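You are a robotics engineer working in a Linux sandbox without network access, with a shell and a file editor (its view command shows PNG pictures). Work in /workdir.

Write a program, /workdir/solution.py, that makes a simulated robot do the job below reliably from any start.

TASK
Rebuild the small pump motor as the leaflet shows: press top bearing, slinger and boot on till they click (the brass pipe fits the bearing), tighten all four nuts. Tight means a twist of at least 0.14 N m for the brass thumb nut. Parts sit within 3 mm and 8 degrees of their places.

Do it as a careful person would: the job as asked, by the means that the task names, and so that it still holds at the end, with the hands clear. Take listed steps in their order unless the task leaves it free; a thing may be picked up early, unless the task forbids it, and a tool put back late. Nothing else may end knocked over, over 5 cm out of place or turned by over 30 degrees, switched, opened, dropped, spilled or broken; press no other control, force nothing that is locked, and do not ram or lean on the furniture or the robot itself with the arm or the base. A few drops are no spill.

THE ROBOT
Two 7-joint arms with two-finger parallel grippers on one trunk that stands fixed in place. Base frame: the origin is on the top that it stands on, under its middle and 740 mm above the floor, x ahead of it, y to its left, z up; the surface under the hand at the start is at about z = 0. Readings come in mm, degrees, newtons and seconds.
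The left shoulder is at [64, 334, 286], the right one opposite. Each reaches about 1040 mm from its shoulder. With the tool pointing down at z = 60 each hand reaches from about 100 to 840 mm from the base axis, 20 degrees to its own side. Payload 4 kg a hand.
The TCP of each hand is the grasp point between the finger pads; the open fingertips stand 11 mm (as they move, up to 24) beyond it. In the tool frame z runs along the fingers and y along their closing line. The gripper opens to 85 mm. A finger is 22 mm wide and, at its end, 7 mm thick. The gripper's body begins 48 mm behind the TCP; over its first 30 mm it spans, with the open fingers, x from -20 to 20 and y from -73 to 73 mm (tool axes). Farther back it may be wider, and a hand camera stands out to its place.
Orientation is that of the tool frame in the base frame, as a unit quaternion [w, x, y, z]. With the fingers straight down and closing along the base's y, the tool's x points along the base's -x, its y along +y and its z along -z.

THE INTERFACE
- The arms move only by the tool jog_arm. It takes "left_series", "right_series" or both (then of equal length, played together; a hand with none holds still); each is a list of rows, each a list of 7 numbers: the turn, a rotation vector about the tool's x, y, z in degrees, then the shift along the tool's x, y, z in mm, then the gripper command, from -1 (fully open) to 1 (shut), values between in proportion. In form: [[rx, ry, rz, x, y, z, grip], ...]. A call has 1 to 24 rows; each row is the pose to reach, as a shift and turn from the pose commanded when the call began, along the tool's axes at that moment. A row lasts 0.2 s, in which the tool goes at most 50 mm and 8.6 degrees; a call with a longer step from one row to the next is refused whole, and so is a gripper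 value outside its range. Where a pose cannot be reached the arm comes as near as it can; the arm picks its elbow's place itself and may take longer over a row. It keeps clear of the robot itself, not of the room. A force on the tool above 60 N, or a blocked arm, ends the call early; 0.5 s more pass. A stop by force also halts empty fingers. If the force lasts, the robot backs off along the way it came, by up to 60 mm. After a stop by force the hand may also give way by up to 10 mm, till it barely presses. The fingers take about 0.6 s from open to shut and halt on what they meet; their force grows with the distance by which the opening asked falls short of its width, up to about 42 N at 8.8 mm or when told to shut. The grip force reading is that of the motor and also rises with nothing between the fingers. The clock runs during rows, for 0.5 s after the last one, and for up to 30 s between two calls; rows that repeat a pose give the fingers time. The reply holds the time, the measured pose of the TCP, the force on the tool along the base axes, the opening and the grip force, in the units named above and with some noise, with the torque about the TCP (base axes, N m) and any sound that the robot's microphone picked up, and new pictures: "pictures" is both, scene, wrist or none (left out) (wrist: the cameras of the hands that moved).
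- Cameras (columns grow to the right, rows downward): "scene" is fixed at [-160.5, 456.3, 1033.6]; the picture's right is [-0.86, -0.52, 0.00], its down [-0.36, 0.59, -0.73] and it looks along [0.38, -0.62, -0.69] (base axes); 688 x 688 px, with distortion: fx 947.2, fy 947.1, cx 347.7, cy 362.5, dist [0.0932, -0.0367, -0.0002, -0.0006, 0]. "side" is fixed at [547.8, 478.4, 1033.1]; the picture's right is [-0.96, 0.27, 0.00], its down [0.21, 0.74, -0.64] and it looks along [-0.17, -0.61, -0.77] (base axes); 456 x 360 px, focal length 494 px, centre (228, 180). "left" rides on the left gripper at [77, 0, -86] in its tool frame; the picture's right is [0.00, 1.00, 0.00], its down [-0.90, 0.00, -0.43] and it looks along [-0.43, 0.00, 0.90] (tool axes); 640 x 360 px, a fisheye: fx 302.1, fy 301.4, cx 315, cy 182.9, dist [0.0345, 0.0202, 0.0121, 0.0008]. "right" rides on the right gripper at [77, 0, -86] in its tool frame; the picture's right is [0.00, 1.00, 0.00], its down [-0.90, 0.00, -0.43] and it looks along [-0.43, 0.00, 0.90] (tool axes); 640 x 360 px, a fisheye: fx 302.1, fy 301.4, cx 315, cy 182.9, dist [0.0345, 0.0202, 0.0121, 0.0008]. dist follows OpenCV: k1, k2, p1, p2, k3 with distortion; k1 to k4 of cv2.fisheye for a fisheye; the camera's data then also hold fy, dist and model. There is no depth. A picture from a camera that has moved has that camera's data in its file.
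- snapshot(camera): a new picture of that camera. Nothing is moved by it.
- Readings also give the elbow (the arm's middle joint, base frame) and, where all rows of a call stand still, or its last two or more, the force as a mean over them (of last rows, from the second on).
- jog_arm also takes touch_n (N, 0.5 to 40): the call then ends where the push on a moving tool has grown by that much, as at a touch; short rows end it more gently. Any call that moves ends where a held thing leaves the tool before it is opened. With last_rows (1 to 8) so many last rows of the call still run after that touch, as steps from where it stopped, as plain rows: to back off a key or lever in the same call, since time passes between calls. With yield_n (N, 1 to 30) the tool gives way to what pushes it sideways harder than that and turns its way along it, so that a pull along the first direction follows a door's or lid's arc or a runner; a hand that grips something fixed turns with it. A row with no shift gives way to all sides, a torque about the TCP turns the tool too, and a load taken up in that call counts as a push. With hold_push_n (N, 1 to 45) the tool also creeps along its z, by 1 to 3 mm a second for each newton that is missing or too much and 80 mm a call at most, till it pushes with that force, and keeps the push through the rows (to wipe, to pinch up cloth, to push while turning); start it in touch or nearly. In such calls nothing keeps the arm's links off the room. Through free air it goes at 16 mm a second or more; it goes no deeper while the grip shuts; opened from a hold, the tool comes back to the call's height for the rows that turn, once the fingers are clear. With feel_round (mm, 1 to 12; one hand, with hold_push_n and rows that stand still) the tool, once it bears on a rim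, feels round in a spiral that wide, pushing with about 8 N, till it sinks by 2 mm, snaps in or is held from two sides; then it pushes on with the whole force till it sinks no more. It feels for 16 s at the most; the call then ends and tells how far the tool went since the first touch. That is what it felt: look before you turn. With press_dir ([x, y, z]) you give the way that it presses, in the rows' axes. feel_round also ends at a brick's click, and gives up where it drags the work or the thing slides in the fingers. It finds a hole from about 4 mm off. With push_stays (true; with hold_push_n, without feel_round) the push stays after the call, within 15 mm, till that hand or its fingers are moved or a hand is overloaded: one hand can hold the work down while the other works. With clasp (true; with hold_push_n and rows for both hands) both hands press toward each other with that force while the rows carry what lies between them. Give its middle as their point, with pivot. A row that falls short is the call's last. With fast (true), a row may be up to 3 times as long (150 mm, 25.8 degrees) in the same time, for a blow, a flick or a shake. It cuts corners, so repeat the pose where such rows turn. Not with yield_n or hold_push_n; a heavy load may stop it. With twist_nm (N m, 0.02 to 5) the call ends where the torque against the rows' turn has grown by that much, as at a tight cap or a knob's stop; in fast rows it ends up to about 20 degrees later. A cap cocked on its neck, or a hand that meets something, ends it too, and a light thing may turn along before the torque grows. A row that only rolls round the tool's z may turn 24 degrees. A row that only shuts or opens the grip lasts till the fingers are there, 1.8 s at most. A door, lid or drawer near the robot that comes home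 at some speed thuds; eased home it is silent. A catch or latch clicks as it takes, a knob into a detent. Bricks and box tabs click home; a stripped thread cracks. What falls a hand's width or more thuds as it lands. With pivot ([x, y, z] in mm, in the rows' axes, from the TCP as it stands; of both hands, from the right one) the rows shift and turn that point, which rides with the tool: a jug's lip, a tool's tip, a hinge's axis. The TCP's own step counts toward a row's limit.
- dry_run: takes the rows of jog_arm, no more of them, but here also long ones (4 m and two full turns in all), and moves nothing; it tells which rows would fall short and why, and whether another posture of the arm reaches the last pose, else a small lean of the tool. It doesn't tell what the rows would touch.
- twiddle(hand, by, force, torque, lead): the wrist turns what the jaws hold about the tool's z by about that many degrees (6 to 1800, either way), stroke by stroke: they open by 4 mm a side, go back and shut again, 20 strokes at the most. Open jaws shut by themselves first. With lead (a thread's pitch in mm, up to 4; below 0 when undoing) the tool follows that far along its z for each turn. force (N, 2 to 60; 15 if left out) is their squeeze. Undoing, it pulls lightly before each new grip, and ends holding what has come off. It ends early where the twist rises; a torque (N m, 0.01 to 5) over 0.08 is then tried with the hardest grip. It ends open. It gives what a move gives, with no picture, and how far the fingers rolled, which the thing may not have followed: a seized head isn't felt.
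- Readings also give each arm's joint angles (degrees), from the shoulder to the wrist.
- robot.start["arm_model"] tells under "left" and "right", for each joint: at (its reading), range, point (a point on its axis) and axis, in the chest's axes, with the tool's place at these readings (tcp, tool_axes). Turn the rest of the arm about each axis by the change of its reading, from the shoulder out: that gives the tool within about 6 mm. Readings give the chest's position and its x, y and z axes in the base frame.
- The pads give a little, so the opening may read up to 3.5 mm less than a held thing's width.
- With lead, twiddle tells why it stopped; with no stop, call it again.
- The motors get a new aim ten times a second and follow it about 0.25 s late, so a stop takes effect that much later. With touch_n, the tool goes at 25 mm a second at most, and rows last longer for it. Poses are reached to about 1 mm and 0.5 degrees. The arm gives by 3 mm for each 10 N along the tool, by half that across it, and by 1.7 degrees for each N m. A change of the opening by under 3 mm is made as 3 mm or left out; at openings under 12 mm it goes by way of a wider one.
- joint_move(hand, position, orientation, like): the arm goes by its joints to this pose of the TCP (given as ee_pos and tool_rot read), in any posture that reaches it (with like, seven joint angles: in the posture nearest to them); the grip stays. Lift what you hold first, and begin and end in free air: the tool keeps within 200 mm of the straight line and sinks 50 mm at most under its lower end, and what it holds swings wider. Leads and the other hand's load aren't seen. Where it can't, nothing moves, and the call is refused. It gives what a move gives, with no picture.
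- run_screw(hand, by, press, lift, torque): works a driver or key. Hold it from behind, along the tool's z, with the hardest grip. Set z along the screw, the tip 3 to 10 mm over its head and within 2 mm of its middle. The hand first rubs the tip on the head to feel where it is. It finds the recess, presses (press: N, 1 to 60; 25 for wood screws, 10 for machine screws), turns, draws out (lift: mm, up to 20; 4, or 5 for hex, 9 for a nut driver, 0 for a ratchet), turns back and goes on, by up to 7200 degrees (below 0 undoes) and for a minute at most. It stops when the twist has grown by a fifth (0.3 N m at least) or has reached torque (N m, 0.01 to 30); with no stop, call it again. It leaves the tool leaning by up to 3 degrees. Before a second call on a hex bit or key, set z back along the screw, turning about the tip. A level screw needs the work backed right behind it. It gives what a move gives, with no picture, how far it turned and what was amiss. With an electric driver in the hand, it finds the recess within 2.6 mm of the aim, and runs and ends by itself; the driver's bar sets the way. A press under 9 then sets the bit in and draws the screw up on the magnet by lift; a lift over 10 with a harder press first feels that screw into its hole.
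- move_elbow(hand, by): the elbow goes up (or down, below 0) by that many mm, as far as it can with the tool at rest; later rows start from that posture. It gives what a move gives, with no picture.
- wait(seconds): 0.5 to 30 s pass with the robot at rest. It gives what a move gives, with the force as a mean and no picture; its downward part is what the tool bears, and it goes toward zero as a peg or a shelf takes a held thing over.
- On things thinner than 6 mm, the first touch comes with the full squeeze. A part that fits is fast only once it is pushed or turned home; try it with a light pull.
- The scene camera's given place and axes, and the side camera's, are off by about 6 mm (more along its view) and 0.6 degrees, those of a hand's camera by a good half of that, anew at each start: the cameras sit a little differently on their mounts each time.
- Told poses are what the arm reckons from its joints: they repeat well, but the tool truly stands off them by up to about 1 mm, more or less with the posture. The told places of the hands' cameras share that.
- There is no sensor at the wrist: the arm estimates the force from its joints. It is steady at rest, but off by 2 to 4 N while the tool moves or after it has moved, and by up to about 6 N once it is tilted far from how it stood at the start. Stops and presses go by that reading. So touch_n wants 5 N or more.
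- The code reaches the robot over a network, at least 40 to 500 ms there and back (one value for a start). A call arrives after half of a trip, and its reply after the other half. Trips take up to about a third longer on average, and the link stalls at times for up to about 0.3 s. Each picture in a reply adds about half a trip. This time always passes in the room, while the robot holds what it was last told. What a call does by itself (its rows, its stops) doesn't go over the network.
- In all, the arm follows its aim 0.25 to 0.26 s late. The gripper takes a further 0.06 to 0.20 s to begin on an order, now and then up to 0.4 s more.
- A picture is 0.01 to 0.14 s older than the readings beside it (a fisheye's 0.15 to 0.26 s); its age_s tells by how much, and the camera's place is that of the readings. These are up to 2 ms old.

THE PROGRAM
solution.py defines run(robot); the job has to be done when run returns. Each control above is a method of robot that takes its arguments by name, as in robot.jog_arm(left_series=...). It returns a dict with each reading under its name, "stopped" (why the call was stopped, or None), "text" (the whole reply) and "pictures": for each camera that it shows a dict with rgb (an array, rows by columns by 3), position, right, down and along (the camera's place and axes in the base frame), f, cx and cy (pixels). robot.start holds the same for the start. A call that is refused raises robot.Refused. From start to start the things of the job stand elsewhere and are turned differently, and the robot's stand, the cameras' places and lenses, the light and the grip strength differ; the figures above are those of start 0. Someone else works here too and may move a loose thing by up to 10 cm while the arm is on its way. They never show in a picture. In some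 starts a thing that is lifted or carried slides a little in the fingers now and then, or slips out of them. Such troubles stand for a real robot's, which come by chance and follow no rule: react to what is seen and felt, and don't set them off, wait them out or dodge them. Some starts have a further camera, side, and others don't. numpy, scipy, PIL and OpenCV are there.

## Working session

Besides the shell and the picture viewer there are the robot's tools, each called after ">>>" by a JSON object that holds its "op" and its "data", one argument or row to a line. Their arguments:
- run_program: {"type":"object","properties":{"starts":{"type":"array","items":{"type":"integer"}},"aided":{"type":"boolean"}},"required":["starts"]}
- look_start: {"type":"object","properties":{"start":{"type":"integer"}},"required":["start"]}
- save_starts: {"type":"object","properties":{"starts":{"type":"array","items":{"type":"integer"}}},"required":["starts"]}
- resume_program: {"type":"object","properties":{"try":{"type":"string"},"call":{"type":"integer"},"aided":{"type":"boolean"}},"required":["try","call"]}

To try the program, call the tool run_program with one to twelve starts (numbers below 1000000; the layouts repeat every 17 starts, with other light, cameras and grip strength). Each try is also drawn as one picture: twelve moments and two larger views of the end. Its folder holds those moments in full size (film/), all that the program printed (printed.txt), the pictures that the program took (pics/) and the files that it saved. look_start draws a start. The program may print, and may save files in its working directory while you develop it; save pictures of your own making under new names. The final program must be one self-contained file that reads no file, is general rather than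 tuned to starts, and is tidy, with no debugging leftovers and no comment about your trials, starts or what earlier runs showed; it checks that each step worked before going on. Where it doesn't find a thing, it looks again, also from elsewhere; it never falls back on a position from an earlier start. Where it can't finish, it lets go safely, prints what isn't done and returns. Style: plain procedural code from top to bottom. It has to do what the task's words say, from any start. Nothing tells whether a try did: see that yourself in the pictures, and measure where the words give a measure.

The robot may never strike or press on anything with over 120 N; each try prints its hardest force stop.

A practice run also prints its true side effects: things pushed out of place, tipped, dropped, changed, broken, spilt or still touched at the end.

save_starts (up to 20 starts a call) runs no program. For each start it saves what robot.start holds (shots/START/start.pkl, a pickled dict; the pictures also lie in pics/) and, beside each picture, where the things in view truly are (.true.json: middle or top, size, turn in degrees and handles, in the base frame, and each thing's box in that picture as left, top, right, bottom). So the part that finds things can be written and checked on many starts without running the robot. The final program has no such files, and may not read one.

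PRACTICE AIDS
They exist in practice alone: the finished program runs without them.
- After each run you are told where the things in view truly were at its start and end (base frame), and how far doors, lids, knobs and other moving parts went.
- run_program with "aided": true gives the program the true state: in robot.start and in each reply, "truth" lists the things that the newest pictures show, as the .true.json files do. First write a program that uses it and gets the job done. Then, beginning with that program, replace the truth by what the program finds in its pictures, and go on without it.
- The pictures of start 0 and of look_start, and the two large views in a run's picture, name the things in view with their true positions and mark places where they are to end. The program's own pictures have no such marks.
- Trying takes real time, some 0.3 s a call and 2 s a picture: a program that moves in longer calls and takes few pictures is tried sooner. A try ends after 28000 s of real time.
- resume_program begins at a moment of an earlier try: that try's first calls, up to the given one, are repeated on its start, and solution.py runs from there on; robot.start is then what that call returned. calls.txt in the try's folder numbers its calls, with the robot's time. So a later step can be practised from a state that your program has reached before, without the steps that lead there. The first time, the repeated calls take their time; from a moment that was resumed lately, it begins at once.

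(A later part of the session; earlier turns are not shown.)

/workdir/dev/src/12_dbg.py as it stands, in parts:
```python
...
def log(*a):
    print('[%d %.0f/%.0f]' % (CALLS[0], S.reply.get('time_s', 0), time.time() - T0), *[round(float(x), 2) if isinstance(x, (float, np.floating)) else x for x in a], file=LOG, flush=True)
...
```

>>> {"op": "run_program", "data": {
  "starts": [13,7,11,16],
  "aided": true
}}

```text
start 13: the program ran to its end; ended at 1627 s after 673 calls; force stops 0; side effects: none; picture: runs/028_start13/film.png
truly, at the start (base frame, mm): wave spring middle [157.0, 271.0, 4.0], turned -55.0 degrees; small ball bearing middle [109.0, 104.0, 5.0], turned 134.0 degrees; small stator middle [-2.0, -183.0, 40.0], turned 28.0 degrees; small rotor middle [277.0, -164.0, 69.0], turned -125.0 degrees; cooling fan middle [232.0, -243.0, 14.0], turned -86.0 degrees; brass shaft sleeve middle [88.0, 37.0, 6.0], turned 37.0 degrees; small end bell middle [304.0, -353.0, 16.0], turned -133.0 degrees; stud spacer middle [28.0, 88.0, 5.0], turned -81.0 degrees; stud spacer middle [188.0, -152.0, 5.0], turned 32.0 degrees; stud spacer middle [356.0, -56.0, 5.0], turned 175.0 degrees; stud spacer middle [462.0, -190.0, 5.0], turned 173.0 degrees; small capacitor middle [237.0, -18.0, 32.0], turned -154.0 degrees; small ball bearing middle [170.0, 116.0, 5.0], turned -108.0 degrees; brass thumb nut middle [407.0, -13.0, 7.0], turned 16.0 degrees; brass thumb nut middle [304.0, 205.0, 7.0], turned -160.0 degrees; brass thumb nut middle [90.0, -66.0, 7.0], turned -8.0 degrees
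truly, at the end (base frame, mm): wave spring middle [330.0, 68.0, 18.0], turned -64.0 degrees; small ball bearing middle [330.0, 68.0, 26.0], turned 134.0 degrees; small stator middle [330.0, 69.0, 62.0], turned -91.0 degrees; small rotor middle [330.0, 68.0, 91.0], turned -118.0 degrees; cooling fan middle [330.0, 68.0, 90.0], turned -49.0 degrees; brass shaft sleeve middle [331.0, 68.0, 110.0], turned 13.0 degrees; small end bell middle [288.0, -65.0, 16.0], turned 22.0 degrees; stud spacer middle [28.0, 88.0, 5.0], turned -81.0 degrees; stud spacer middle [188.0, -152.0, 5.0], turned 32.0 degrees; stud spacer middle [356.0, -56.0, 5.0], turned 175.0 degrees; stud spacer middle [462.0, -190.0, 5.0], turned 173.0 degrees; small capacitor middle [204.0, -2.0, 13.0], turned -91.0 degrees; small ball bearing middle [330.0, 68.0, 120.0], turned 68.0 degrees; brass thumb nut middle [407.0, -13.0, 7.0], turned 16.0 degrees; brass thumb nut middle [304.0, 205.0, 7.0], turned -160.0 degrees; brass thumb nut middle [90.0, -66.0, 7.0], turned -8.0 degrees

start 7: the program ran to its end; ended at 840 s after 252 calls; force stops 0; side effects: none; picture: runs/028_start7/film.png
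truly, at the start (base frame, mm): wave spring middle [232.0, -145.0, 4.0], turned 143.0 degrees; small ball bearing middle [302.0, -504.0, 5.0], turned -165.0 degrees; small stator middle [51.0, -553.0, 40.0], turned -121.0 degrees; small rotor middle [483.0, -610.0, 69.0], turned -12.0 degrees; cooling fan middle [360.0, -363.0, 14.0], turned -32.0 degrees; brass shaft sleeve middle [508.0, -489.0, 6.0], turned 65.0 degrees; small end bell middle [332.0, -654.0, 16.0], turned 42.0 degrees; stud spacer middle [292.0, -155.0, 5.0], turned 178.0 degrees; stud spacer middle [266.0, -226.0, 5.0], turned -63.0 degrees; stud spacer middle [380.0, -113.0, 5.0], turned 135.0 degrees; stud spacer middle [185.0, -271.0, 5.0], turned -91.0 degrees; small capacitor middle [184.0, -216.0, 32.0], turned 157.0 degrees; small ball bearing middle [457.0, -305.0, 5.0], turned -87.0 degrees; brass thumb nut middle [463.0, -454.0, 7.0], turned 15.0 degrees; brass thumb nut middle [153.0, -596.0, 7.0], turned -137.0 degrees; brass thumb nut middle [172.0, -328.0, 7.0], turned -160.0 degrees
truly, at the end (base frame, mm): wave spring middle [380.0, -232.0, 18.0], turned -171.0 degrees; small ball bearing middle [380.0, -232.0, 27.0], turned 170.0 degrees; small stator middle [380.0, -231.0, 62.0], turned -90.0 degrees; small rotor middle [385.0, -324.0, 21.0], turned 25.0 degrees; cooling fan middle [352.0, -365.0, 14.0], turned -28.0 degrees; brass shaft sleeve middle [508.0, -489.0, 6.0], turned 65.0 degrees; small end bell middle [332.0, -654.0, 16.0], turned 42.0 degrees; stud spacer middle [292.0, -155.0, 5.0], turned 178.0 degrees; stud spacer middle [266.0, -226.0, 5.0], turned -63.0 degrees; stud spacer middle [380.0, -113.0, 5.0], turned 135.0 degrees; stud spacer middle [185.0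, -271.0, 5.0], turned -91.0 degrees; small capacitor middle [184.0, -216.0, 32.0], turned 157.0 degrees; small ball bearing middle [470.0, -362.0, 5.0], turned -163.0 degrees; brass thumb nut middle [463.0, -454.0, 7.0], turned 15.0 degrees; brass thumb nut middle [153.0, -596.0, 7.0], turned -137.0 degrees; brass thumb nut middle [172.0, -328.0, 7.0], turned -160.0 degrees

start 11: the program ran to its end; ended at 835 s after 276 calls; force stops 0; side effects: none; picture: runs/028_start11/film.png
truly, at the start (base frame, mm): wave spring middle [499.0, -468.0, 4.0], turned -168.0 degrees; small ball bearing middle [154.0, -207.0, 5.0], turned 93.0 degrees; small stator middle [275.0, -502.0, 40.0], turned -90.0 degrees; small rotor middle [90.0, -562.0, 69.0], turned -27.0 degrees; cooling fan middle [192.0, -702.0, 14.0], turned -82.0 degrees; brass shaft sleeve middle [236.0, -308.0, 6.0], turned 75.0 degrees; small end bell middle [397.0, -659.0, 16.0], turned -27.0 degrees; stud spacer middle [281.0, -199.0, 5.0], turned -98.0 degrees; stud spacer middle [336.0, -435.0, 5.0], turned -64.0 degrees; stud spacer middle [190.0, -466.0, 5.0], turned 34.0 degrees; stud spacer middle [490.0, -560.0, 5.0], turned 122.0 degrees; small capacitor middle [253.0, -372.0, 32.0], turned -162.0 degrees; small ball bearing middle [221.0, -180.0, 5.0], turned 117.0 degrees; brass thumb nut middle [405.0, -428.0, 7.0], turned -156.0 degrees; brass thumb nut middle [153.0, -589.0, 7.0], turned -68.0 degrees; brass thumb nut middle [481.0, -286.0, 7.0], turned -32.0 degrees
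truly, at the end (base frame, mm): wave spring middle [380.0, -233.0, 18.0], turned 149.0 degrees; small ball bearing middle [380.0, -232.0, 27.0], turned 100.0 degrees; small stator middle [379.0, -232.0, 62.0], turned -90.0 degrees; small rotor middle [356.0, -378.0, 18.0], turned 131.0 degrees; cooling fan middle [192.0, -702.0, 14.0], turned -82.0 degrees; brass shaft sleeve middle [236.0, -308.0, 6.0], turned 75.0 degrees; small end bell middle [397.0, -659.0, 16.0], turned -27.0 degrees; stud spacer middle [281.0, -199.0, 5.0], turned -98.0 degrees; stud spacer middle [336.0, -435.0, 5.0], turned -64.0 degrees; stud spacer middle [157.0, -522.0, 7.0], turned -172.0 degrees; stud spacer middle [490.0, -560.0, 5.0], turned 122.0 degrees; small capacitor middle [82.0, -526.0, 13.0], turned 141.0 degrees; small ball bearing middle [350.0, -363.0, 5.0], turned -97.0 degrees; brass thumb nut middle [405.0, -428.0, 7.0], turned -156.0 degrees; brass thumb nut middle [153.0, -589.0, 7.0], turned -68.0 degrees; brass thumb nut middle [481.0, -286.0, 7.0], turned -32.0 degrees

start 16: the program ran to its end; ended at 2142 s after 894 calls; force stops 0; side effects: cm slinger is still touched; picture: runs/028_start16/film.png
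truly, at the start (base frame, mm): wave spring middle [488.0, -399.0, 4.0], turned -136.0 degrees; small ball bearing middle [377.0, -407.0, 5.0], turned -149.0 degrees; small stator middle [56.0, -560.0, 40.0], turned -120.0 degrees; small rotor middle [154.0, -414.0, 69.0], turned -20.0 degrees; cooling fan middle [170.0, -616.0, 14.0], turned -61.0 degrees; brass shaft sleeve middle [276.0, -288.0, 6.0], turned 48.0 degrees; small end bell middle [366.0, -646.0, 16.0], turned -23.0 degrees; stud spacer middle [258.0, -384.0, 5.0], turned 48.0 degrees; stud spacer middle [238.0, -488.0, 5.0], turned 111.0 degrees; stud spacer middle [145.0, -286.0, 5.0], turned 145.0 degrees; stud spacer middle [332.0, -394.0, 5.0], turned -68.0 degrees; small capacitor middle [189.0, -231.0, 32.0], turned -55.0 degrees; small ball bearing middle [505.0, -256.0, 5.0], turned -103.0 degrees; brass thumb nut middle [221.0, -110.0, 7.0], turned 1.0 degrees; brass thumb nut middle [478.0, -311.0, 7.0], turned 21.0 degrees; brass thumb nut middle [266.0, -551.0, 7.0], turned -167.0 degrees
truly, at the end (base frame, mm): wave spring middle [379.0, -231.0, 18.0], turned 177.0 degrees; small ball bearing middle [380.0, -232.0, 26.0], turned -57.0 degrees; small stator middle [379.0, -232.0, 62.0], turned -90.0 degrees; small rotor middle [380.0, -232.0, 91.0], turned 10.0 degrees; cooling fan middle [380.0, -232.0, 90.0], turned -61.0 degrees; brass shaft sleeve middle [380.0, -232.0, 110.0], turned 74.0 degrees; small end bell middle [380.0, -232.0, 114.0], turned -90.0 degrees; stud spacer middle [416.0, -267.0, 115.0], turned 87.0 degrees; stud spacer middle [345.0, -196.0, 115.0], turned 177.0 degrees; stud spacer middle [345.0, -268.0, 115.0], turned 170.0 degrees; stud spacer middle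 [415.0, -197.0, 115.0], turned -23.0 degrees; small capacitor middle [189.0, -231.0, 32.0], turned -55.0 degrees; small ball bearing middle [380.0, -232.0, 120.0], turned -98.0 degrees; brass thumb nut middle [345.0, -267.0, 131.0], turned 12.0 degrees; brass thumb nut middle [415.0, -197.0, 131.0], turned -29.0 degrees; brass thumb nut middle [266.0, -551.0, 7.0], turned -167.0 degrees
```

```bash
cd /workdir; cat > dev/ev.sh <<'EOF'
#!/bin/bash
# ev.sh RUN : the events of a run
for f in /workdir/runs/$1*/log.txt; do echo "== $f"; grep -E "INJECT|LANDED|TROUBLE|GIVEN|study|search|REFUSED|\] found|set aside|\] take|Error" $f | sed -E 's/np.float64//g; s/^\[([0-9]+) [0-9/]+\] +/\1 /; s/ +/ /g; s/(found [0-9]+ of [0-9]+).*/\1/' | awk -v n=${2:-0} '/INJECT|TROUBLE/{p=1} p' | cut -c1-${3:-170}; done
EOF
chmod +x dev/ev.sh; dev/ev.sh 028_start7 0 200; dev/ev.sh 028_start11 0 200
```

```text
== /workdir/runs/028_start7/log.txt
127 INJECT rotor at [ 43. -155.] z 294 fitted 3
130 LANDED rotor [ 5. -91. 21.] tilt 86 yaw 25.0 [-9.0, 52.0]
130 TROUBLE injected drop of the rotor 
145 found 16 of 17
145 search rotor [([-6.0, -324.0], 90, (0.08)), ([392.0, -368.0], 90, (0.07)), ([-2.0, -493.0], 124, (0.05)), ([591.0, -201.0], 0, (0.0))]
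150 study rotor [ -5.7 -324.2] 2 [([-56.3, -269.7], 90, 298, (0.04), (0.46)), ([-50.3, -328.6], 26, 344, (0.04), (0.36)), ([-50.8, -331.6], 28, 335, (0.03), (0.34))]
150 search fan [([351.0, -367.0], 0, (0.32)), ([351.0, -366.0], 0, (0.29)), ([-49.0, -221.0], 54, (0.07)), ([-47.0, -457.0], 50, (0.06)), ([598.0, -185.0], 0, (0.0))]
157 study fan [ 350.8 -366.9] 3 [([351.3, -365.9], 0, 0, (0.22), (2.44)), ([351.8, -366.4], 180, 0, (0.11), (1.29)), ([347.7, -360.7], 150, 122, (0.06), (0.61))]
172 found 16 of 17
172 search rotor [([-37.0, -702.0], 90, (0.11)), ([-4.0, -419.0], 123, (0.08)), ([690.0, -161.0], 122, (0.07)), ([-7.0, -323.0], 90, (0.05))]
177 study rotor [ -37.5 -701.9] 2 [([-33.1, -701.4], 90, 91, (0.05), (0.66)), ([-50.4, -718.3], 29, 112, (0.03), (0.34)), ([-46.5, -717.8], 29, 98, (0.03), (0.31))]
177 TROUBLE no way leads to where the hand has to go 
194 found 15 of 17
194 search rotor [([-38.0, -702.0], 90, (0.11)), ([-6.0, -325.0], 90, (0.1)), ([-3.0, -494.0], 123, (0.05)), ([587.0, -203.0], 0, (0.0))]
199 study rotor [ -38. -701.9] 2 [([-44.0, -701.9], 90, 91, (0.04), (0.53)), ([-50.4, -718.8], 30, 116, (0.03), (0.26)), ([-89.1, -717.8], 27, 81, (0.03), (0.26))]
203 study rotor [ -5.7 -325.2] 2 [([21.6, -330.2], 90, 250, (0.04), (0.53)), ([7.2, -334.6], 26, 164, (0.04), (0.47)), ([5.2, -333.1], 28, 162, (0.04), (0.44))]
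203 search spacer [([294.0, -157.0], 46, (0.23)), ([294.0, -157.0], 44, (0.23)), ([232.0, 88.0], 60, (0.22)), ([-57.0, -651.0], 56, (0.21)), ([-58.0, -700.0], 56, (0.18)), ([399.0, -723.0], 65, (0.17)
212 study spacer [ 294.3 -157.3] 3 [([291.6, -155.7], 0, 0, (0.53), (4.15)), ([292.1, -154.6], 90, 219, (0.27), (2.09)), ([292.1, -154.6], 90, 39, (0.27), (2.09))]
212 search spacer [([232.0, 88.0], 60, (0.22)), ([-57.0, -651.0], 56, (0.21)), ([-58.0, -700.0], 56, (0.18)), ([399.0, -723.0], 65, (0.17)), ([383.0, -117.0], 60, (0.09))]
219 study spacer [232. 88.1] 3 [([236.7, 75.5], 90, 219, (0.12), (0.91)), ([236.7, 75.5], 90, 39, (0.12), (0.91)), ([236.8, 75.5], 90, 39, (0.12), (0.91))]
222 study spacer [ -56.9 -650.9] 1 [([-57.3, -645.4], 67, 183, (0.23), (0.97)), ([-59.5, -637.2], 90, 273, (0.08), (0.42)), ([-59.5, -637.2], 90, 93, (0.08), (0.42))]
237 found 16 of 17
237 search rotor [([-7.0, -415.0], 120, (0.06)), ([691.0, -160.0], 122, (0.06)), ([-4.0, -324.0], 90, (0.06)), ([-36.0, -621.0], 68, (0.06))]
239 TROUBLE the rotor was not found 
239 GIVEN UP rotor
== /workdir/runs/028_start11/log.txt
102 INJECT bearing at [-119. 113.] z 210 fitted 1
105 LANDED bearing [-103. 111. 5.] tilt 0 yaw 96.0 [0.0, 9.0]
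105 TROUBLE injected drop of the bearing 
120 found 19 of 19
120 search bearing [([278.0, -123.0], 0, (0.48)), ([263.0, -9.0], 41, (0.14)), ([589.0, -186.0], 71, (0.04)), ([375.0, -148.0], 42, (0.03))]
128 study bearing [ 277.7 -122.5] 3 [([276.8, -122.5], 0, 0, (0.54), (6.61)), ([276.3, -122.6], 90, 202, (0.12), (1.47)), ([276.3, -123.0], 90, 200, (0.12), (1.46))]
128 take bearing [ 276.8 -122.5 27.6 355. 0. ] 42
148 take stator [ 275.8 -502.8 67.9 360.5 0. ] 85
153 TROUBLE the hand met something 
169 found 18 of 18
172 take stator [ 276.4 -503.2 67.9 359.5 0. ] 85
188 take rotor [ 90.7 -562.9 126.4 -0. 0. ] 22
197 INJECT rotor at [-121. -138.] z 295 fitted 3
200 LANDED rotor [ -24. -145. 18.] tilt 90 yaw 131.0 [-6.0, 43.0]
200 TROUBLE injected drop of the rotor 
215 found 15 of 17
215 search rotor [([623.0, -199.0], 118, (0.26)), ([-50.0, -371.0], 57, (0.19)), ([-38.0, -699.0], 90, (0.12)), ([-3.0, -599.0], 124, (0.07))]
219 study rotor [ 623.2 -199.1] 2 [([623.2, -219.9], 90, 152, (0.06), (0.76)), ([613.3, -207.1], 32, 206, (0.04), (0.49)), ([630.7, -177.3], 120, 67, (0.05), (0.46))]
222 REFUSED [ 305.4 -389.4 189.8 -5.2 0. ] [-14. 2.2 -0.1 129. 0. 48.8 8.7] [-138.7 11.1 5. 125.5 -1.6 43.4 114.9]
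228 study rotor [ -49.8 -370.7] 3 [([8.8, -338.4], 90, 146, (0.07), (1.04)), ([6.3, -310.2], 61, 186, (0.04), (0.51)), ([18.7, -329.0], 0, 0, (0.03), (0.42))]
228 search spacer [([158.0, -523.0], 90, (0.4)), ([593.0, -722.0], 51, (0.24)), ([227.0, -722.0], 74, (0.2)), ([231.0, 73.0], 90, (0.17)), ([433.0, -723.0], 67, (0.15)), ([192.0, -468.0], 90, (0.01))]
228 study spacer [ 158.1 -522.8] 0 []
228 study spacer [ 593.3 -722.2] 0 []
228 search slinger [([148.0, -557.0], 0, (0.25)), ([417.0, 55.0], 56, (0.11)), ([334.0, 54.0], 56, (0.1)), ([151.0, -541.0], 90, (0.07)), ([-37.0, -288.0], 127, (0.04))]
228 study slinger [ 148.3 -557.2] 0 []
228 study slinger [417.1 54.6] 0 []
228 search capacitor [([620.0, -171.0], 149, (0.19)), ([79.0, -528.0], 90, (0.13)), ([-34.0, -457.0], 60, (0.05)), ([-70.0, -562.0], 124, (0.03)), ([243.0, -351.0], 30, (0.01))]
228 study capacitor [ 619.7 -171. ] 0 []
228 study capacitor [ 78.5 -528.1] 0 []
228 found 15 of 17
228 search rotor [([623.0, -199.0], 118, (0.26)), ([-50.0, -371.0], 57, (0.19)), ([-38.0, -699.0], 90, (0.12)), ([-3.0, -599.0], 124, (0.07))]
228 study rotor [ 623.2 -199.1] 0 []
232 study rotor [ -49.8 -370.7] 2 [([-4.7, -317.1], 90, 178, (0.09), (1.14)), ([21.1, -363.3], 60, 242, (0.05), (0.52)), ([6.7, -336.5], 90, 140, (0.03), (0.46))]
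232 search spacer [([158.0, -523.0], 90, (0.4)), ([593.0, -722.0], 51, (0.24)), ([227.0, -722.0], 74, (0.2)), ([231.0, 73.0], 90, (0.17)), ([433.0, -723.0], 67, (0.15)), ([192.0, -468.0], 90, (0.01))]
239 study spacer [ 158.1 -522.8] 3 [([157.5, -522.8], 90, 273, (0.41), (3.24)), ([157.5, -522.8], 90, 93, (0.41), (3.24)), ([157.6, -522.8], 90, 92, (0.41), (3.24))]
239 search slinger [([148.0, -557.0], 0, (0.25)), ([417.0, 55.0], 56, (0.11)), ([334.0, 54.0], 56, (0.1)), ([151.0, -541.0], 90, (0.07)), ([-37.0, -288.0], 127, (0.04))]
245 study slinger [ 148.3 -557.2] 2 [([148.3, -557.2], 0, 0, (0.42), (3.51)), ([149.9, -557.2], 125, 219, (0.22), (1.58)), ([149.9, -557.2], 125, 216, (0.22), (1.57))]
245 search capacitor [([620.0, -171.0], 149, (0.19)), ([79.0, -528.0], 90, (0.13)), ([-34.0, -457.0], 60, (0.05)), ([-70.0, -562.0], 124, (0.03)), ([243.0, -351.0], 30, (0.01))]
252 study capacitor [ 619.7 -171. ] 2 [([640.2, -174.8], 60, 262, (0.07), (0.61)), ([635.4, -154.9], 90, 298, (0.03), (0.27)), ([626.8, -158.6], 90, 298, (0.03), (0.26))]
259 study capacitor [ 78.5 -528.1] 2 [([79.9, -529.5], 90, 49, (0.19), (1.9)), ([79.6, -527.7], 90, 237, (0.12), (1.13)), ([79.9, -529.1], 90, 230, (0.11), (1.05))]
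262 TROUBLE the rotor was not found 
262 GIVEN UP rotor
```

```bash
cd /workdir && wc -l dev/src/*.py && cat dev/src/10_head.py dev/src/12_dbg.py dev/src/15_parts.py dev/src/20_geom.py dev/src/25_hand.py
```

```text
   21 dev/src/10_head.py
   43 dev/src/12_dbg.py
   51 dev/src/15_parts.py
   98 dev/src/20_geom.py
   36 dev/src/25_hand.py
  120 dev/src/30_edges.py
   70 dev/src/35_jig.py
  252 dev/src/40_find.py
   96 dev/src/45_room.py
  237 dev/src/50_arm.py
  134 dev/src/55_survey.py
  352 dev/src/60_pick.py
  158 dev/src/70_fit.py
  190 dev/src/90_main.py
 1858 total
"""Rebuilds the small pump motor on its jig, in the order of the leaflet.

The right hand does the work and finds everything with its own camera; the left hand is parked.
Lengths are in mm and angles in degrees. A hand pose is [x, y, z, heading, lean]: the heading is
the direction in which the hand's camera sticks out, the lean tips the wrist toward that side.
"""
import contextlib
import functools
import heapq
import itertools
import math
from collections import Counter
from types import SimpleNamespace

import cv2
import numpy as np
from scipy.spatial.transform import Rotation

# What is known about the robot and the bench while the program runs.
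S = SimpleNamespace()

import traceback, time, pickle, base64, zlib
np.set_printoptions(suppress=True, precision=1, linewidth=200)
T0 = time.time(); LOG = open('log.txt', 'w'); CALLS = [0]; PICS = [0]; TAG = ['']
def log(*a):
    print('[%d %.0f/%.0f]' % (CALLS[0], S.reply.get('time_s', 0), time.time() - T0), *[round(float(x), 2) if isinstance(x, (float, np.floating)) else x for x in a], file=LOG, flush=True)
def note(control, arguments):
    CALLS[0] += 1; r = S.reply
    extra = [k + (': %s' % (v,) if v is not None and v is not True else '') for k, v in r.items() if not k.startswith(('left_', 'right_', 'chest', 'text', 'time_s', 'pictures', 'stopped', 'truth', 'arm_model', 'right joints'))]
    extra += ['TEXT ' + l for l in r.get('text', '').splitlines() if l.strip() and not l.startswith(('left_', 'right_', 'chest', 'time_s', 'right joints', 'left joints', 'stopped')) and not any(l[:12] in e for e in extra)]
    opts = {k: v for k, v in arguments.items() if k not in ('right_series', 'left_series', 'pictures', 'position', 'orientation', 'like', 'hand')}
    if 'right_ee_pos' in r:
        log('   ', control[:5], opts or '', np.r_[tool()[0], here()[3:]], 'w', r['right_width'], 'g%.0f' % r['right_grip_force'], 'F', np.array(r['right_ft_force']), (r['stopped'] or '').replace('the force on the tool changed by as much as was asked','TOUCH').replace('(right hand)','').split('; the commanded')[0], *extra)
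    else: log('   ', control, opts, *extra)
    watch_truth()
def keep(picture):
    PICS[0] += 1; tcp, R = tool()
    pickle.dump(dict(picture, tcp=tcp, R=R, width=opening(), tag=TAG[0], mount=S.mount, held=S.held, jig=getattr(S, 'jig', None), jig_yaw=getattr(S, 'jig_yaw', 0), truth=S.reply.get('truth')), open('p%03d.pkl' % PICS[0], 'wb'))
    log('    picture', PICS[0], TAG[0])
def checkpoint(step, name):
    TAG[0] = str(step)
    pickle.dump({k: v for k, v in vars(S).items() if k not in ('robot', 'reply', 'dbg', 'cams')}, open('state_%s.pkl' % step, 'wb'))
    log('=== step', step, 'after call', CALLS[0], name)
    if step >= LAST: S.heights = None; del STEPS[1:]; raise Done
def restore(steps):
    if STATE:
        vars(S).update(pickle.loads(zlib.decompress(base64.b64decode(STATE)))); del steps[:int(FIRST)]
    return bool(STATE)
SEEN = []
class Done(Exception): pass
def watch_truth():
    for t in S.reply.get('truth') or []:
        c = np.array(t['centre'])
        if S.held and S.held.kind in t['name'] and np.linalg.norm(c - held_foot()) < t['size'][2] / 2 + 25: continue
        if not any(n == t['name'] and np.linalg.norm(c - o) < 2.5 and abs(k - t['tilt']) < 3 for n, o, k in SEEN):
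            if sum(n == t['name'] for n, o, k in SEEN) >= max([v for k, v in COUNTS.items() if k in t['name']] + [1]) - ('nut' in t['name']):
                log('    TRUTH', t['name'], t['centre'], 'yaw', t['yaw'], 'tilt', t['tilt'], t['foot_top_z'])
            SEEN.append((t['name'], c, t['tilt']))
def versus_truth():
    tcp, R = tool(); h = S.held
    for t in S.reply.get('truth') or []:
        mid = tcp + R @ (h.foot + h.axes[:, 2] * t['size'][2] / 2)
        if h.kind in t['name'] and np.linalg.norm(t['centre'] - mid) < 30:
            log('    held truly off by', (t['centre'] - mid) @ R, 'tilt', t['tilt'], 'told tilt', round(math.degrees(math.acos(min(1, (R @ h.axes)[2, 2]))), 1))

# The jig, in its own frame: x points away from its label, z up from the bench.
STUDS = [(35.35, 35.35), (35.35, -35.35), (-35.35, -35.35), (-35.35, 35.35)]
STUD_TOP = 128.8
SHAFT_TOP = 160.
CUP = (0., 80.3)
PITCH = 0.8

# Colours relative to the green mat: the logs of brightness, red over green and blue over green,
# and how far each may stray.
COLOURS = {
    'mat': ((-0.3, 0, 0), (0.7, 0.05, 0.05)),
    'glare': ((0.5, 0.15, 0), (0.25, 0.08, 0.2)),
    'steel': ((-0.2, 0.15, 0.07), (0.7, 0.07, 0.07)),
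    'cream': ((0.1, 0.18, 0.03), (0.4, 0.07, 0.07)),
    'black': ((-1.2, 0.09, 0.05), (0.7, 0.15, 0.15)),
    'red': ((-0.6, 1, 0.2), (0.9, 0.5, 0.14)),
    'copper': ((-1.1, 0.75, -0.4), (0.8, 0.3, 0.25)),
    'brass': ((-0.2, 0.27, -0.55), (0.8, 0.15, 0.35)),
    'blue': ((-0.2, -0.33, 0.32), (0.9, 0.2, 0.12)),
    'orange': ((0, 0.58, -0.8), (0.6, 0.25, 0.6)),
}

# The parts as upright tubes (inner radius, outer radius, foot, top, colour); the first is the plainest.
SHAPES = {
    'spring': [(11.8, 14.5, 2, 5.5, 'steel')],
    'bearing': [(8, 12.4, 0, 9, 'red'), (5, 8, 0, 9, None), (12.4, 15, 0, 9, None)],
    'stator': [(22, 32, 10, 63, 'copper'), (38.3, 41, 0, 80, 'black')],
    'rotor': [(0, 16.9, 48.5, 51, 'steel'), (12.7, 16.9, 48.5, 51, None), (0, 18.3, 21, 48.5, None),
              (0, 4.8, 0, 126, None), (0, 3.5, 126, 138, None)],
    'fan': [(8.8, 30, 8.5, 10.5, 'cream'), (5, 8.8, 0, 28, 'cream'), (8.8, 13, 0, 3, None)],
    'sleeve': [(5.3, 7.8, 0, 12, 'brass')],
    'bell': [(20, 41.3, 4, 12, 'steel'), (6.6, 20, 12, 32, 'steel')],
    'spacer': [(2.9, 7, 0, 10, 'black')],
    'nut': [(2.5, 10.7, 4, 13, 'brass'), (2.5, 6, 0, 4, None)],
    'slinger': [(5, 8.5, 0, 11.4, 'blue'), (8.5, 12.5, 0, 2, 'blue')],
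    'capacitor': [(0, 11.5, 54, 55.2, 'cream'), (0, 12.6, 0, 54, None)],
    'boot': [(0, 13.3, 19.8, 21.8, 'orange'), (12.8, 15.5, 0, 19.8, None)],
    'pipe': [(5.6, 10.4, 58, 64, 'brass'), (5.6, 7.6, 0, 58, None)],
}
TERMINALS = (0, 5, 57, 62, 'brass')
EITHER_WAY_UP = ('spring', 'bearing', 'sleeve', 'spacer')
COUNTS = {'bearing': 2, 'spacer': 4, 'nut': 4}

# Where each part is held: its radius there, the fingertips' height, and the height of what lies under them.
GRIPS = {
    'spring': (14.5, 3, 0), 'bearing': (15, 4, 0), 'stator': (41, 56, 0), 'rotor': (5, 102, 49),
    'fan': (8.8, 21.5, 19.5), 'sleeve': (7.8, 3, 0), 'bell': (20, 20, 15), 'spacer': (7, 2.5, 0),
    'nut': (10.7, 4.5, 0), 'slinger': (8.5, 3.5, 2), 'capacitor': (12.5, 36, 0), 'boot': (15.3, 6, 0),
    'pipe': (10.2, 48, 0),
}

# ---------------------------------------------------------------- geometry and cameras

def wrap(angle, period=360):
    return (angle + period / 2) % period - period / 2


def unit(angle):
    return np.array([math.cos(math.radians(angle)), math.sin(math.radians(angle))])


def bearing_of(v):
    return math.degrees(math.atan2(v[1], v[0]))


def turn_about(axis, angle):
    x, y, z = axis
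    k = np.array([[0, -z, y], [z, 0, -x], [-y, x, 0]])
    return np.eye(3) + math.sin(math.radians(angle)) * k + (1 - math.cos(math.radians(angle))) * k @ k


def turn_between(axes, other):
    return Rotation.from_matrix(axes.T @ other).as_rotvec(degrees=True)


def spin(angle):
    return turn_about((0, 0, 1), angle)


def tool_axes(heading, lean):
    return spin(heading) @ turn_about((0, 1, 0), lean) @ np.diag([1., -1, -1])


def disc_grid(radius, step):
    g = np.arange(-round(radius / step), round(radius / step) + 1) * step
    points = np.stack(np.meshgrid(g, g, [0.]), -1).reshape(-1, 3)
    return points[np.linalg.norm(points, axis=1) <= radius + 1e-6]


def project(cam, points):
    """The pixels at which points of the base frame show."""
    v = (np.asarray(points, float) - cam.eye) @ cam.axes.T
    k, r = cam.dist, np.hypot(v[..., 0], v[..., 1]) + 1e-9
    if cam.fisheye:
        t = np.minimum(np.arctan2(r, v[..., 2]), 1.5)
        t2 = t * t
        t = t * (1 + t2 * (k[0] + t2 * (k[1] + t2 * (k[2] + t2 * k[3]))))
    else:
        t = r / np.maximum(v[..., 2], 1e-3)
        t2 = np.minimum(t * t, 1)
        t = t * (1 + t2 * (k[0] + t2 * k[1]))
    return cam.centre + cam.focal * v[..., :2] * (t / r)[..., None]


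def sample(image, pixels):
    """The image at these pixels; zero outside of it."""
    flat = np.asarray(pixels, np.float32).reshape(-1, 2)
    padded = np.zeros((-(-len(flat) // 256) * 256 or 256, 2), np.float32)
    padded[:len(flat)] = flat
    values = cv2.remap(image, padded.reshape(-1, 256, 2), None, cv2.INTER_LINEAR)
    return values.reshape(len(padded), -1)[:len(flat)].reshape(pixels.shape[:-1] + image.shape[2:])


def mounted(cam, mount):
    """The camera with its mount's error (a shift and a turn in its own axes) taken out."""
    out = SimpleNamespace(**vars(cam))
    out.eye = cam.told_eye + mount[:3] @ cam.told_axes
    out.axes = Rotation.from_rotvec(mount[3:6], degrees=True).as_matrix() @ cam.told_axes
    return out


def read_picture(picture):
    """A picture with its camera, its edge directions and its colours relative to the green mat."""
    u, _, vt = np.linalg.svd(np.array([picture['right'], picture['down'], picture['along']], float))
    cam = SimpleNamespace(
        told_eye=np.array(picture['position'], float), told_axes=u @ vt,
        focal=np.array([picture['f'], picture.get('fy', picture['f'])]),
        centre=np.array([picture['cx'], picture['cy']]), dist=picture.get('dist', [0] * 5),
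        fisheye=picture.get('model') == 'fisheye',
        likes={}, image=cv2.GaussianBlur(np.asarray(picture['rgb'], np.float32), (0, 0), 0.6))
    cam.rgb = picture['rgb']  #DBG
    cam.clear = np.zeros(cam.image.shape[:2], np.float32)
    cam.clear[3:-3, 3:-3] = 1
    logs = np.log(cam.image + 4)
    cam.image = np.sqrt(128 * cam.image + 500) * 2
    cam.image += cv2.GaussianBlur(cam.image - cam.image.mean(2, keepdims=True), (0, 0), 0.7) * 1.5
    dx, dy = (cv2.Sobel(cam.image, -1, a, 1 - a, scale=1 / 8) for a in (1, 0))
    cam.tensor = np.dstack([(dx * dx).sum(2), (dx * dy).sum(2), (dy * dy).sum(2)])
    tone = np.dstack([logs[..., 1], logs[..., 0] - logs[..., 1], logs[..., 2] - logs[..., 1]])
    some = tone[::3, ::3].reshape(-1, 3)
    green = some[(some[:, 1] + some[:, 2] < -0.2) & (some[:, 1:].max(1) < -0.02) & (some[:, 0] > 3.8)]
    mat = np.median(green, 0) if len(green) > 200 else np.float32([4.9, -0.16, -0.14])
    cam.tone = np.clip(tone - mat, np.float32([-9, -9, -1.1]), np.float32([9, 1.4, 9]))
    green = np.float32(np.hypot(*cv2.split(cv2.GaussianBlur(cam.tone, (0, 0), 1))[1:]) < 0.07)
    shade, weight = (cv2.GaussianBlur(image, (0, 0), 14) for image in (green * cam.tone[..., 0], green))
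    cam.tone[..., 0] -= np.minimum(0.8 * shade / (weight + 0.1), 0)
    return mounted(cam, np.zeros(6))


# ---------------------------------------------------------------- the shape of the hand

def fingertip(width):
    """How far the fingertips stand beyond the TCP at this opening."""
    return math.sqrt(57.15 ** 2 - (width / 2 - 5.3) ** 2) - 32.7


def finger_boxes(width):
    """Boxes (x, y and z ranges in the tool frame) round the finger on the +y side."""
    t, h = fingertip(width), width / 2
    return [(-11, 11, h, h + 7.5, t - 10, t), (-11, 11, h, h + 10, t - 22, t - 10),
            (-11, 11, h, h + 13, t - 38, t - 22), (-20, 20, h - 3, h + 26, t - 50, t - 38),
            (-20, 20, h / 2, h + 31, t - 75, t - 50)]


def box_points(box, step):
    sides = [np.linspace(box[i], box[i + 1], math.ceil((box[i + 1] - box[i]) / step) + 1) for i in (0, 2, 4)]
    return np.stack(np.meshgrid(*sides), -1).reshape(-1, 3)


def blank_out(cam, points):
    """Marks what lies behind these points (a convex body) as unseen."""
    hull = cv2.convexHull(np.clip(project(cam, points), -2000, 2000).round().astype(np.int32))
    cv2.fillConvexPoly(cam.clear, hull, 0)
    cv2.polylines(cam.clear, [hull], True, 0, 2)


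def hand_view(picture, tcp, axes, width):
    """A picture of the hand's camera, with the fingers blanked out."""
    cam = mounted(read_picture(picture), S.mount)
    cam.tcp, cam.tool = tcp, axes
    for box in finger_boxes(width):
        for side in (1, -1):
            blank_out(cam, box_points(box, 20) * [1, side, 1] @ axes.T + tcp)
    return cam
```

```bash
cd /workdir && cat dev/src/30_edges.py dev/src/35_jig.py
```

```text
# ---------------------------------------------------------------- fitting outlines to edges

def circle(x, y, z, r, count=None):
    """Points on a level circle, each followed by its tangent."""
    count = count or int(np.clip(4 * r, 20, 64))
    a = (np.arange(count) + 0.5) * 2 * np.pi / count
    return np.stack([x + r * np.cos(a), y + r * np.sin(a), z + 0 * a, -np.sin(a), np.cos(a), 0 * a], 1)


def segment(a, b, count):
    a, b = np.array(a, float), np.array(b, float)
    along = a + (b - a) * (np.arange(count)[:, None] + 0.5) / count
    return np.hstack([along, np.tile((b - a) / np.linalg.norm(b - a), (count, 1))])


def flanks(x, y, r, z0, z1, eye):
    """The two upright lines that bound a cylinder as it is seen from the eye."""
    d = eye[:2] - [x, y]
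    if np.linalg.norm(d) < r + 20:
        return np.zeros((0, 6))
    half = math.degrees(math.acos(r / np.linalg.norm(d)))
    feet = [[x, y] + r * unit(bearing_of(d) + side * half) for side in (1, -1)]
    return np.vstack([segment([*p, z0], [*p, z1], int((z1 - z0) / 1.6) + 1) for p in feet])


def placed(edges, origin, axes):
    return np.hstack([edges[:, :3] @ axes.T + origin, edges[:, 3:] @ axes.T])


def hidden(points, eye, tubes, slack=0.35):
    """Which points lie behind tubes (inner radius, outer radius, foot, top) about the z axis."""
    d, out = eye - points, np.zeros(len(points), bool)
    d[d[:, 2] == 0, 2] = 1e-3
    nearest = -(points[:, :2] * d[:, :2]).sum(1) / ((d[:, :2] ** 2).sum(1) + 1e-9)
    for inner, outer, z0, z1 in tubes:
        t0, t1 = np.sort([(z - points[:, 2]) / d[:, 2] for z in (z0 + slack, z1 - slack)], 0).clip(0, 1)
        r = [np.hypot(*(points[:, :2] + t[:, None] * d[:, :2]).T) for t in (t0, t1, np.clip(nearest, t0, t1))]
        out |= (t1 > t0) & (r[2] < outer - slack) & (np.maximum(r[0], r[1]) > (inner + slack if inner else -1))
    return out


def in_view(cam, edges):
    return edges[sample(cam.clear, project(cam, edges[:, :3])) > 0.9]


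def pixels_and_normals(cam, edges):
    pixels = project(cam, edges[:, :3])
    t = project(cam, edges[:, :3] + 0.1 * edges[:, 3:]) - pixels
    t /= np.linalg.norm(t, axis=1, keepdims=True) + 1e-9
    return pixels, np.stack([t[:, 1], -t[:, 0]], 1)


def lengths(cam, edges):
    """How much of each piece of an outline is left as the camera sees it slantwise."""
    rays = edges[:, :3] - cam.eye
    return np.linalg.norm(np.cross(rays, edges[:, 3:]), axis=1) / np.linalg.norm(rays, axis=1) + 1e-6


def shifted(cam, image, points, shifts):
    """The image at these points, for each small shift of them."""
    pixels = project(cam, points)
    slope = np.stack([project(cam, points + e) - pixels for e in np.eye(3)], -1)
    return sample(image, pixels + np.einsum('pij,sj->spi', slope, shifts))


def edge_score(cam, edges, shifts):
    """For each shift of the outline, how well it lies on edges of its own direction (up to 1)."""
    if not len(edges):
        return np.zeros(len(shifts))
    n, t = pixels_and_normals(cam, edges)[1], shifted(cam, cam.tensor, edges[:, :3], shifts)
    across = t[..., 0] * n[:, 0] ** 2 + 2 * t[..., 1] * n[:, 0] * n[:, 1] + t[..., 2] * n[:, 1] ** 2
    g = np.sqrt(np.maximum(across, 0)) - np.sqrt(np.maximum(t[..., 0] + t[..., 2] - across, 0))
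    return np.average(g / (np.abs(g) + 12), 1, lengths(cam, edges))


def nearest_edges(cam, pixels, normals, reach):
    """The strongest edge near each pixel along its normal: where it lies, and its weight."""
    s = np.arange(-math.ceil(2 * reach) - 3, math.ceil(2 * reach) + 4) * 0.5
    tangents = np.stack([-normals[:, 1], normals[:, 0]], 1)
    profile = sum(sample(cam.image, (pixels + k * tangents)[:, None] + s[:, None] * normals[:, None])
                  for k in (-1, 0, 1)) / 3
    g, s = np.linalg.norm(profile[:, 3:] - profile[:, :-3], axis=2), s[2:-3] + 0.25
    peaks = g[:, 1:-1] * (g[:, 1:-1] >= np.maximum(g[:, :-2], g[:, 2:]))
    i, rows = np.argmax(peaks * np.exp(-0.5 * (1.5 * s / reach) ** 2), 1), np.arange(len(g))
    a, b, c = g[rows, i], g[rows, i + 1], g[rows, i + 2]
    offset = s[i] + 0.25 * np.clip((a - c) / np.minimum(a - 2 * b + c, -1e-6), -1, 1)
    return pixels + offset[:, None] * normals, np.clip((peaks[rows, i] - 4) / 16, 0, 1)


def fit_edges(model, start, spread, reaches=(2.5, 2, 1.5), prior=None):
    """Fits model(x), a list of (camera, outline), to the pictures.

    Returns x and the share of the outline that lies on an edge.
    """
    x, spread = np.array(start, float), np.array(spread, float)
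    prior = x.copy() if prior is None else np.array(prior, float)
    if sum(len(edges) for _, edges in model(x)) < 8:
        return x, 0.
    for reach in reaches:
        found = []
        for cam, edges in model(x):
            pixels, normals = pixels_and_normals(cam, edges)
            found.append((normals, *nearest_edges(cam, pixels, normals, reach)))

        def misfit(x):
            return np.concatenate([((project(cam, edges[:, :3]) - at) * normals).sum(1)
                                   for (cam, edges), (normals, at, _) in zip(model(x), found)])

        strength, r0 = np.concatenate([f[2] for f in found]), misfit(x)
        slope = np.stack([(misfit(x + 0.01 * e) - r0) / 0.01 for e in np.eye(len(x))], 1)
        step = np.zeros(len(x))
        for k in range(6):
            w = strength / (1 + ((r0 + slope @ step) / max(0.4, reach / (2 + k))) ** 2)
            normal = slope.T @ (w[:, None] * slope) + np.diag(spread ** -2)
            step = -np.linalg.solve(normal, slope.T @ (w * r0) + (x - prior) / spread ** 2)
        x = x + step
    S.dbg = (model(x), found, np.sqrt(np.diag(np.linalg.inv(normal))))  #DBG
    return x, float(np.mean((np.abs(r0 + slope @ step) < 0.7) & (strength > 0.2)))


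# ---------------------------------------------------------------- the jig

def jig_outline(eye):
    """The edges of the bare jig that show from the eye, in the jig's frame."""
    edges = [segment((x, -45, 8), (x, 45, 8), 24) for x in (-64.1, -52.5)]
    edges += [circle(0, 0, 26.9, 15.25), circle(0, 0, 26.9, 19.6)]
    if eye[0] < 65:
        edges.append(segment((65.1, -58, 8), (65.1, 58, 8), 24))
    for side in (1, -1):
        edges.append(segment((-64, 45.1 * side, 8), (-52.5, 45.1 * side, 8), 5))
        edges += [circle(58 * end, 54 * side, 11.1, 3.85, 10) for end in (1, -1)]
        if eye[1] * side < 62:
            edges.append(segment((-60, 61.8 * side, 8), (60, 61.8 * side, 8), 24))
    edges += [stud_outline(x, y, 70, eye) for x, y in STUDS]
    return np.vstack(edges)


def stud_outline(x, y, foot, eye):
    tip = circle(x, y, STUD_TOP, 2.35, 16)
    away = (tip[:, :2] - [x, y]) @ unit(bearing_of([x, y] - eye[:2])) > 0.3
    return np.vstack([tip[away], flanks(x, y, 2.35, foot, STUD_TOP - 1, eye)])


def rough_jig(cams):
    """Looks for a blue square with a grey middle in green surroundings. Returns its place or None."""
    x, y = np.meshgrid(np.arange(100, 700, 3.), np.arange(-600, 400, 3.), indexing='ij')
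    a, b = np.meshgrid(np.arange(-90, 91, 3.), np.arange(-90, 91, 3.))
    r, m = np.hypot(a, b), np.maximum(abs(a), abs(b))
    score = 0
    for cam in cams:
        pixels = project(cam, np.dstack([x, y, 0 * x + 8]))
        tone, seen = sample(cam.tone, pixels), sample(cam.clear, pixels)
        blue = seen * (tone[..., 2] > 0.25) * (tone[..., 2] - tone[..., 1] > 0.35)
        green = seen * (np.abs(tone[..., 1:]).max(2) < 0.1)
        score = score + cv2.filter2D(blue, -1, ((m < 60) & (r > 44)) * 1. - (r < 38) - (m > 70))
        score = score + cv2.filter2D(green, -1, (m > 70) * 0.15 - (m < 60) * 0.5)
    best = np.unravel_index(score.argmax(), score.shape)
    log('rough jig', x[best], y[best], score[best])
    return np.array([x[best], y[best]]) if score[best] > 500 else None


def calibrate(cams, rough):
    """Fits the camera's mount and the jig's pose to views of the jig. Returns them and the fit's quality."""
    origin, shifts, outlines, found = np.array([*rough, 0]), disc_grid(22, 1), [], []
    for cam in cams:
        flat = jig_outline(cam.eye - origin)
        flat = flat[flat[:, 2] < 12]
        yaws = [np.median([f[1] for f in found])] if found else np.arange(-9, 10, 1.5)
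        scores = np.array([edge_score(cam, in_view(cam, placed(flat, origin, spin(a))), shifts) for a in yaws])
        i, j = np.unravel_index(scores.argmax(), scores.shape)
        found.append((origin + shifts[j], yaws[i]))
    slope = np.vstack([np.hstack([np.eye(2), -cam.told_axes[:, :2].T]) for cam in cams])
    guess = np.linalg.solve(slope.T @ slope + np.diag([0, 0, 0.01, 0.01, 0.01]),
                            slope.T @ np.concatenate([f[0][:2] for f in found]))
    origin, axes = np.array([*guess[:2], 0]), spin(found[0][1])
    for cam in cams:
        cam = mounted(cam, np.array([*guess[2:], 0, 0, 0]))
        edges = in_view(cam, placed(jig_outline((cam.eye - origin) @ axes), origin, axes))
        outlines.append(placed(edges, -origin @ axes, axes.T))

    def model(x):
        return [(mounted(cam, x[:6]), placed(edges, x[6:9], spin(x[9]))) for cam, edges in zip(cams, outlines)]

    start = np.array([*guess[2:], 0, 0, 0, *origin, found[0][1]])
    x, quality = fit_edges(model, start, [4, 4, 4, 0.4, 0.4, 0.4, 9, 9, 0.3, 3], (4, 3, 2.5, 2, 1.5, 1.5),
                           prior=np.r_[np.zeros(6), start[6:]])
    log('calibration', x, quality)
    return x[:6], x[6:9], x[9], quality
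```

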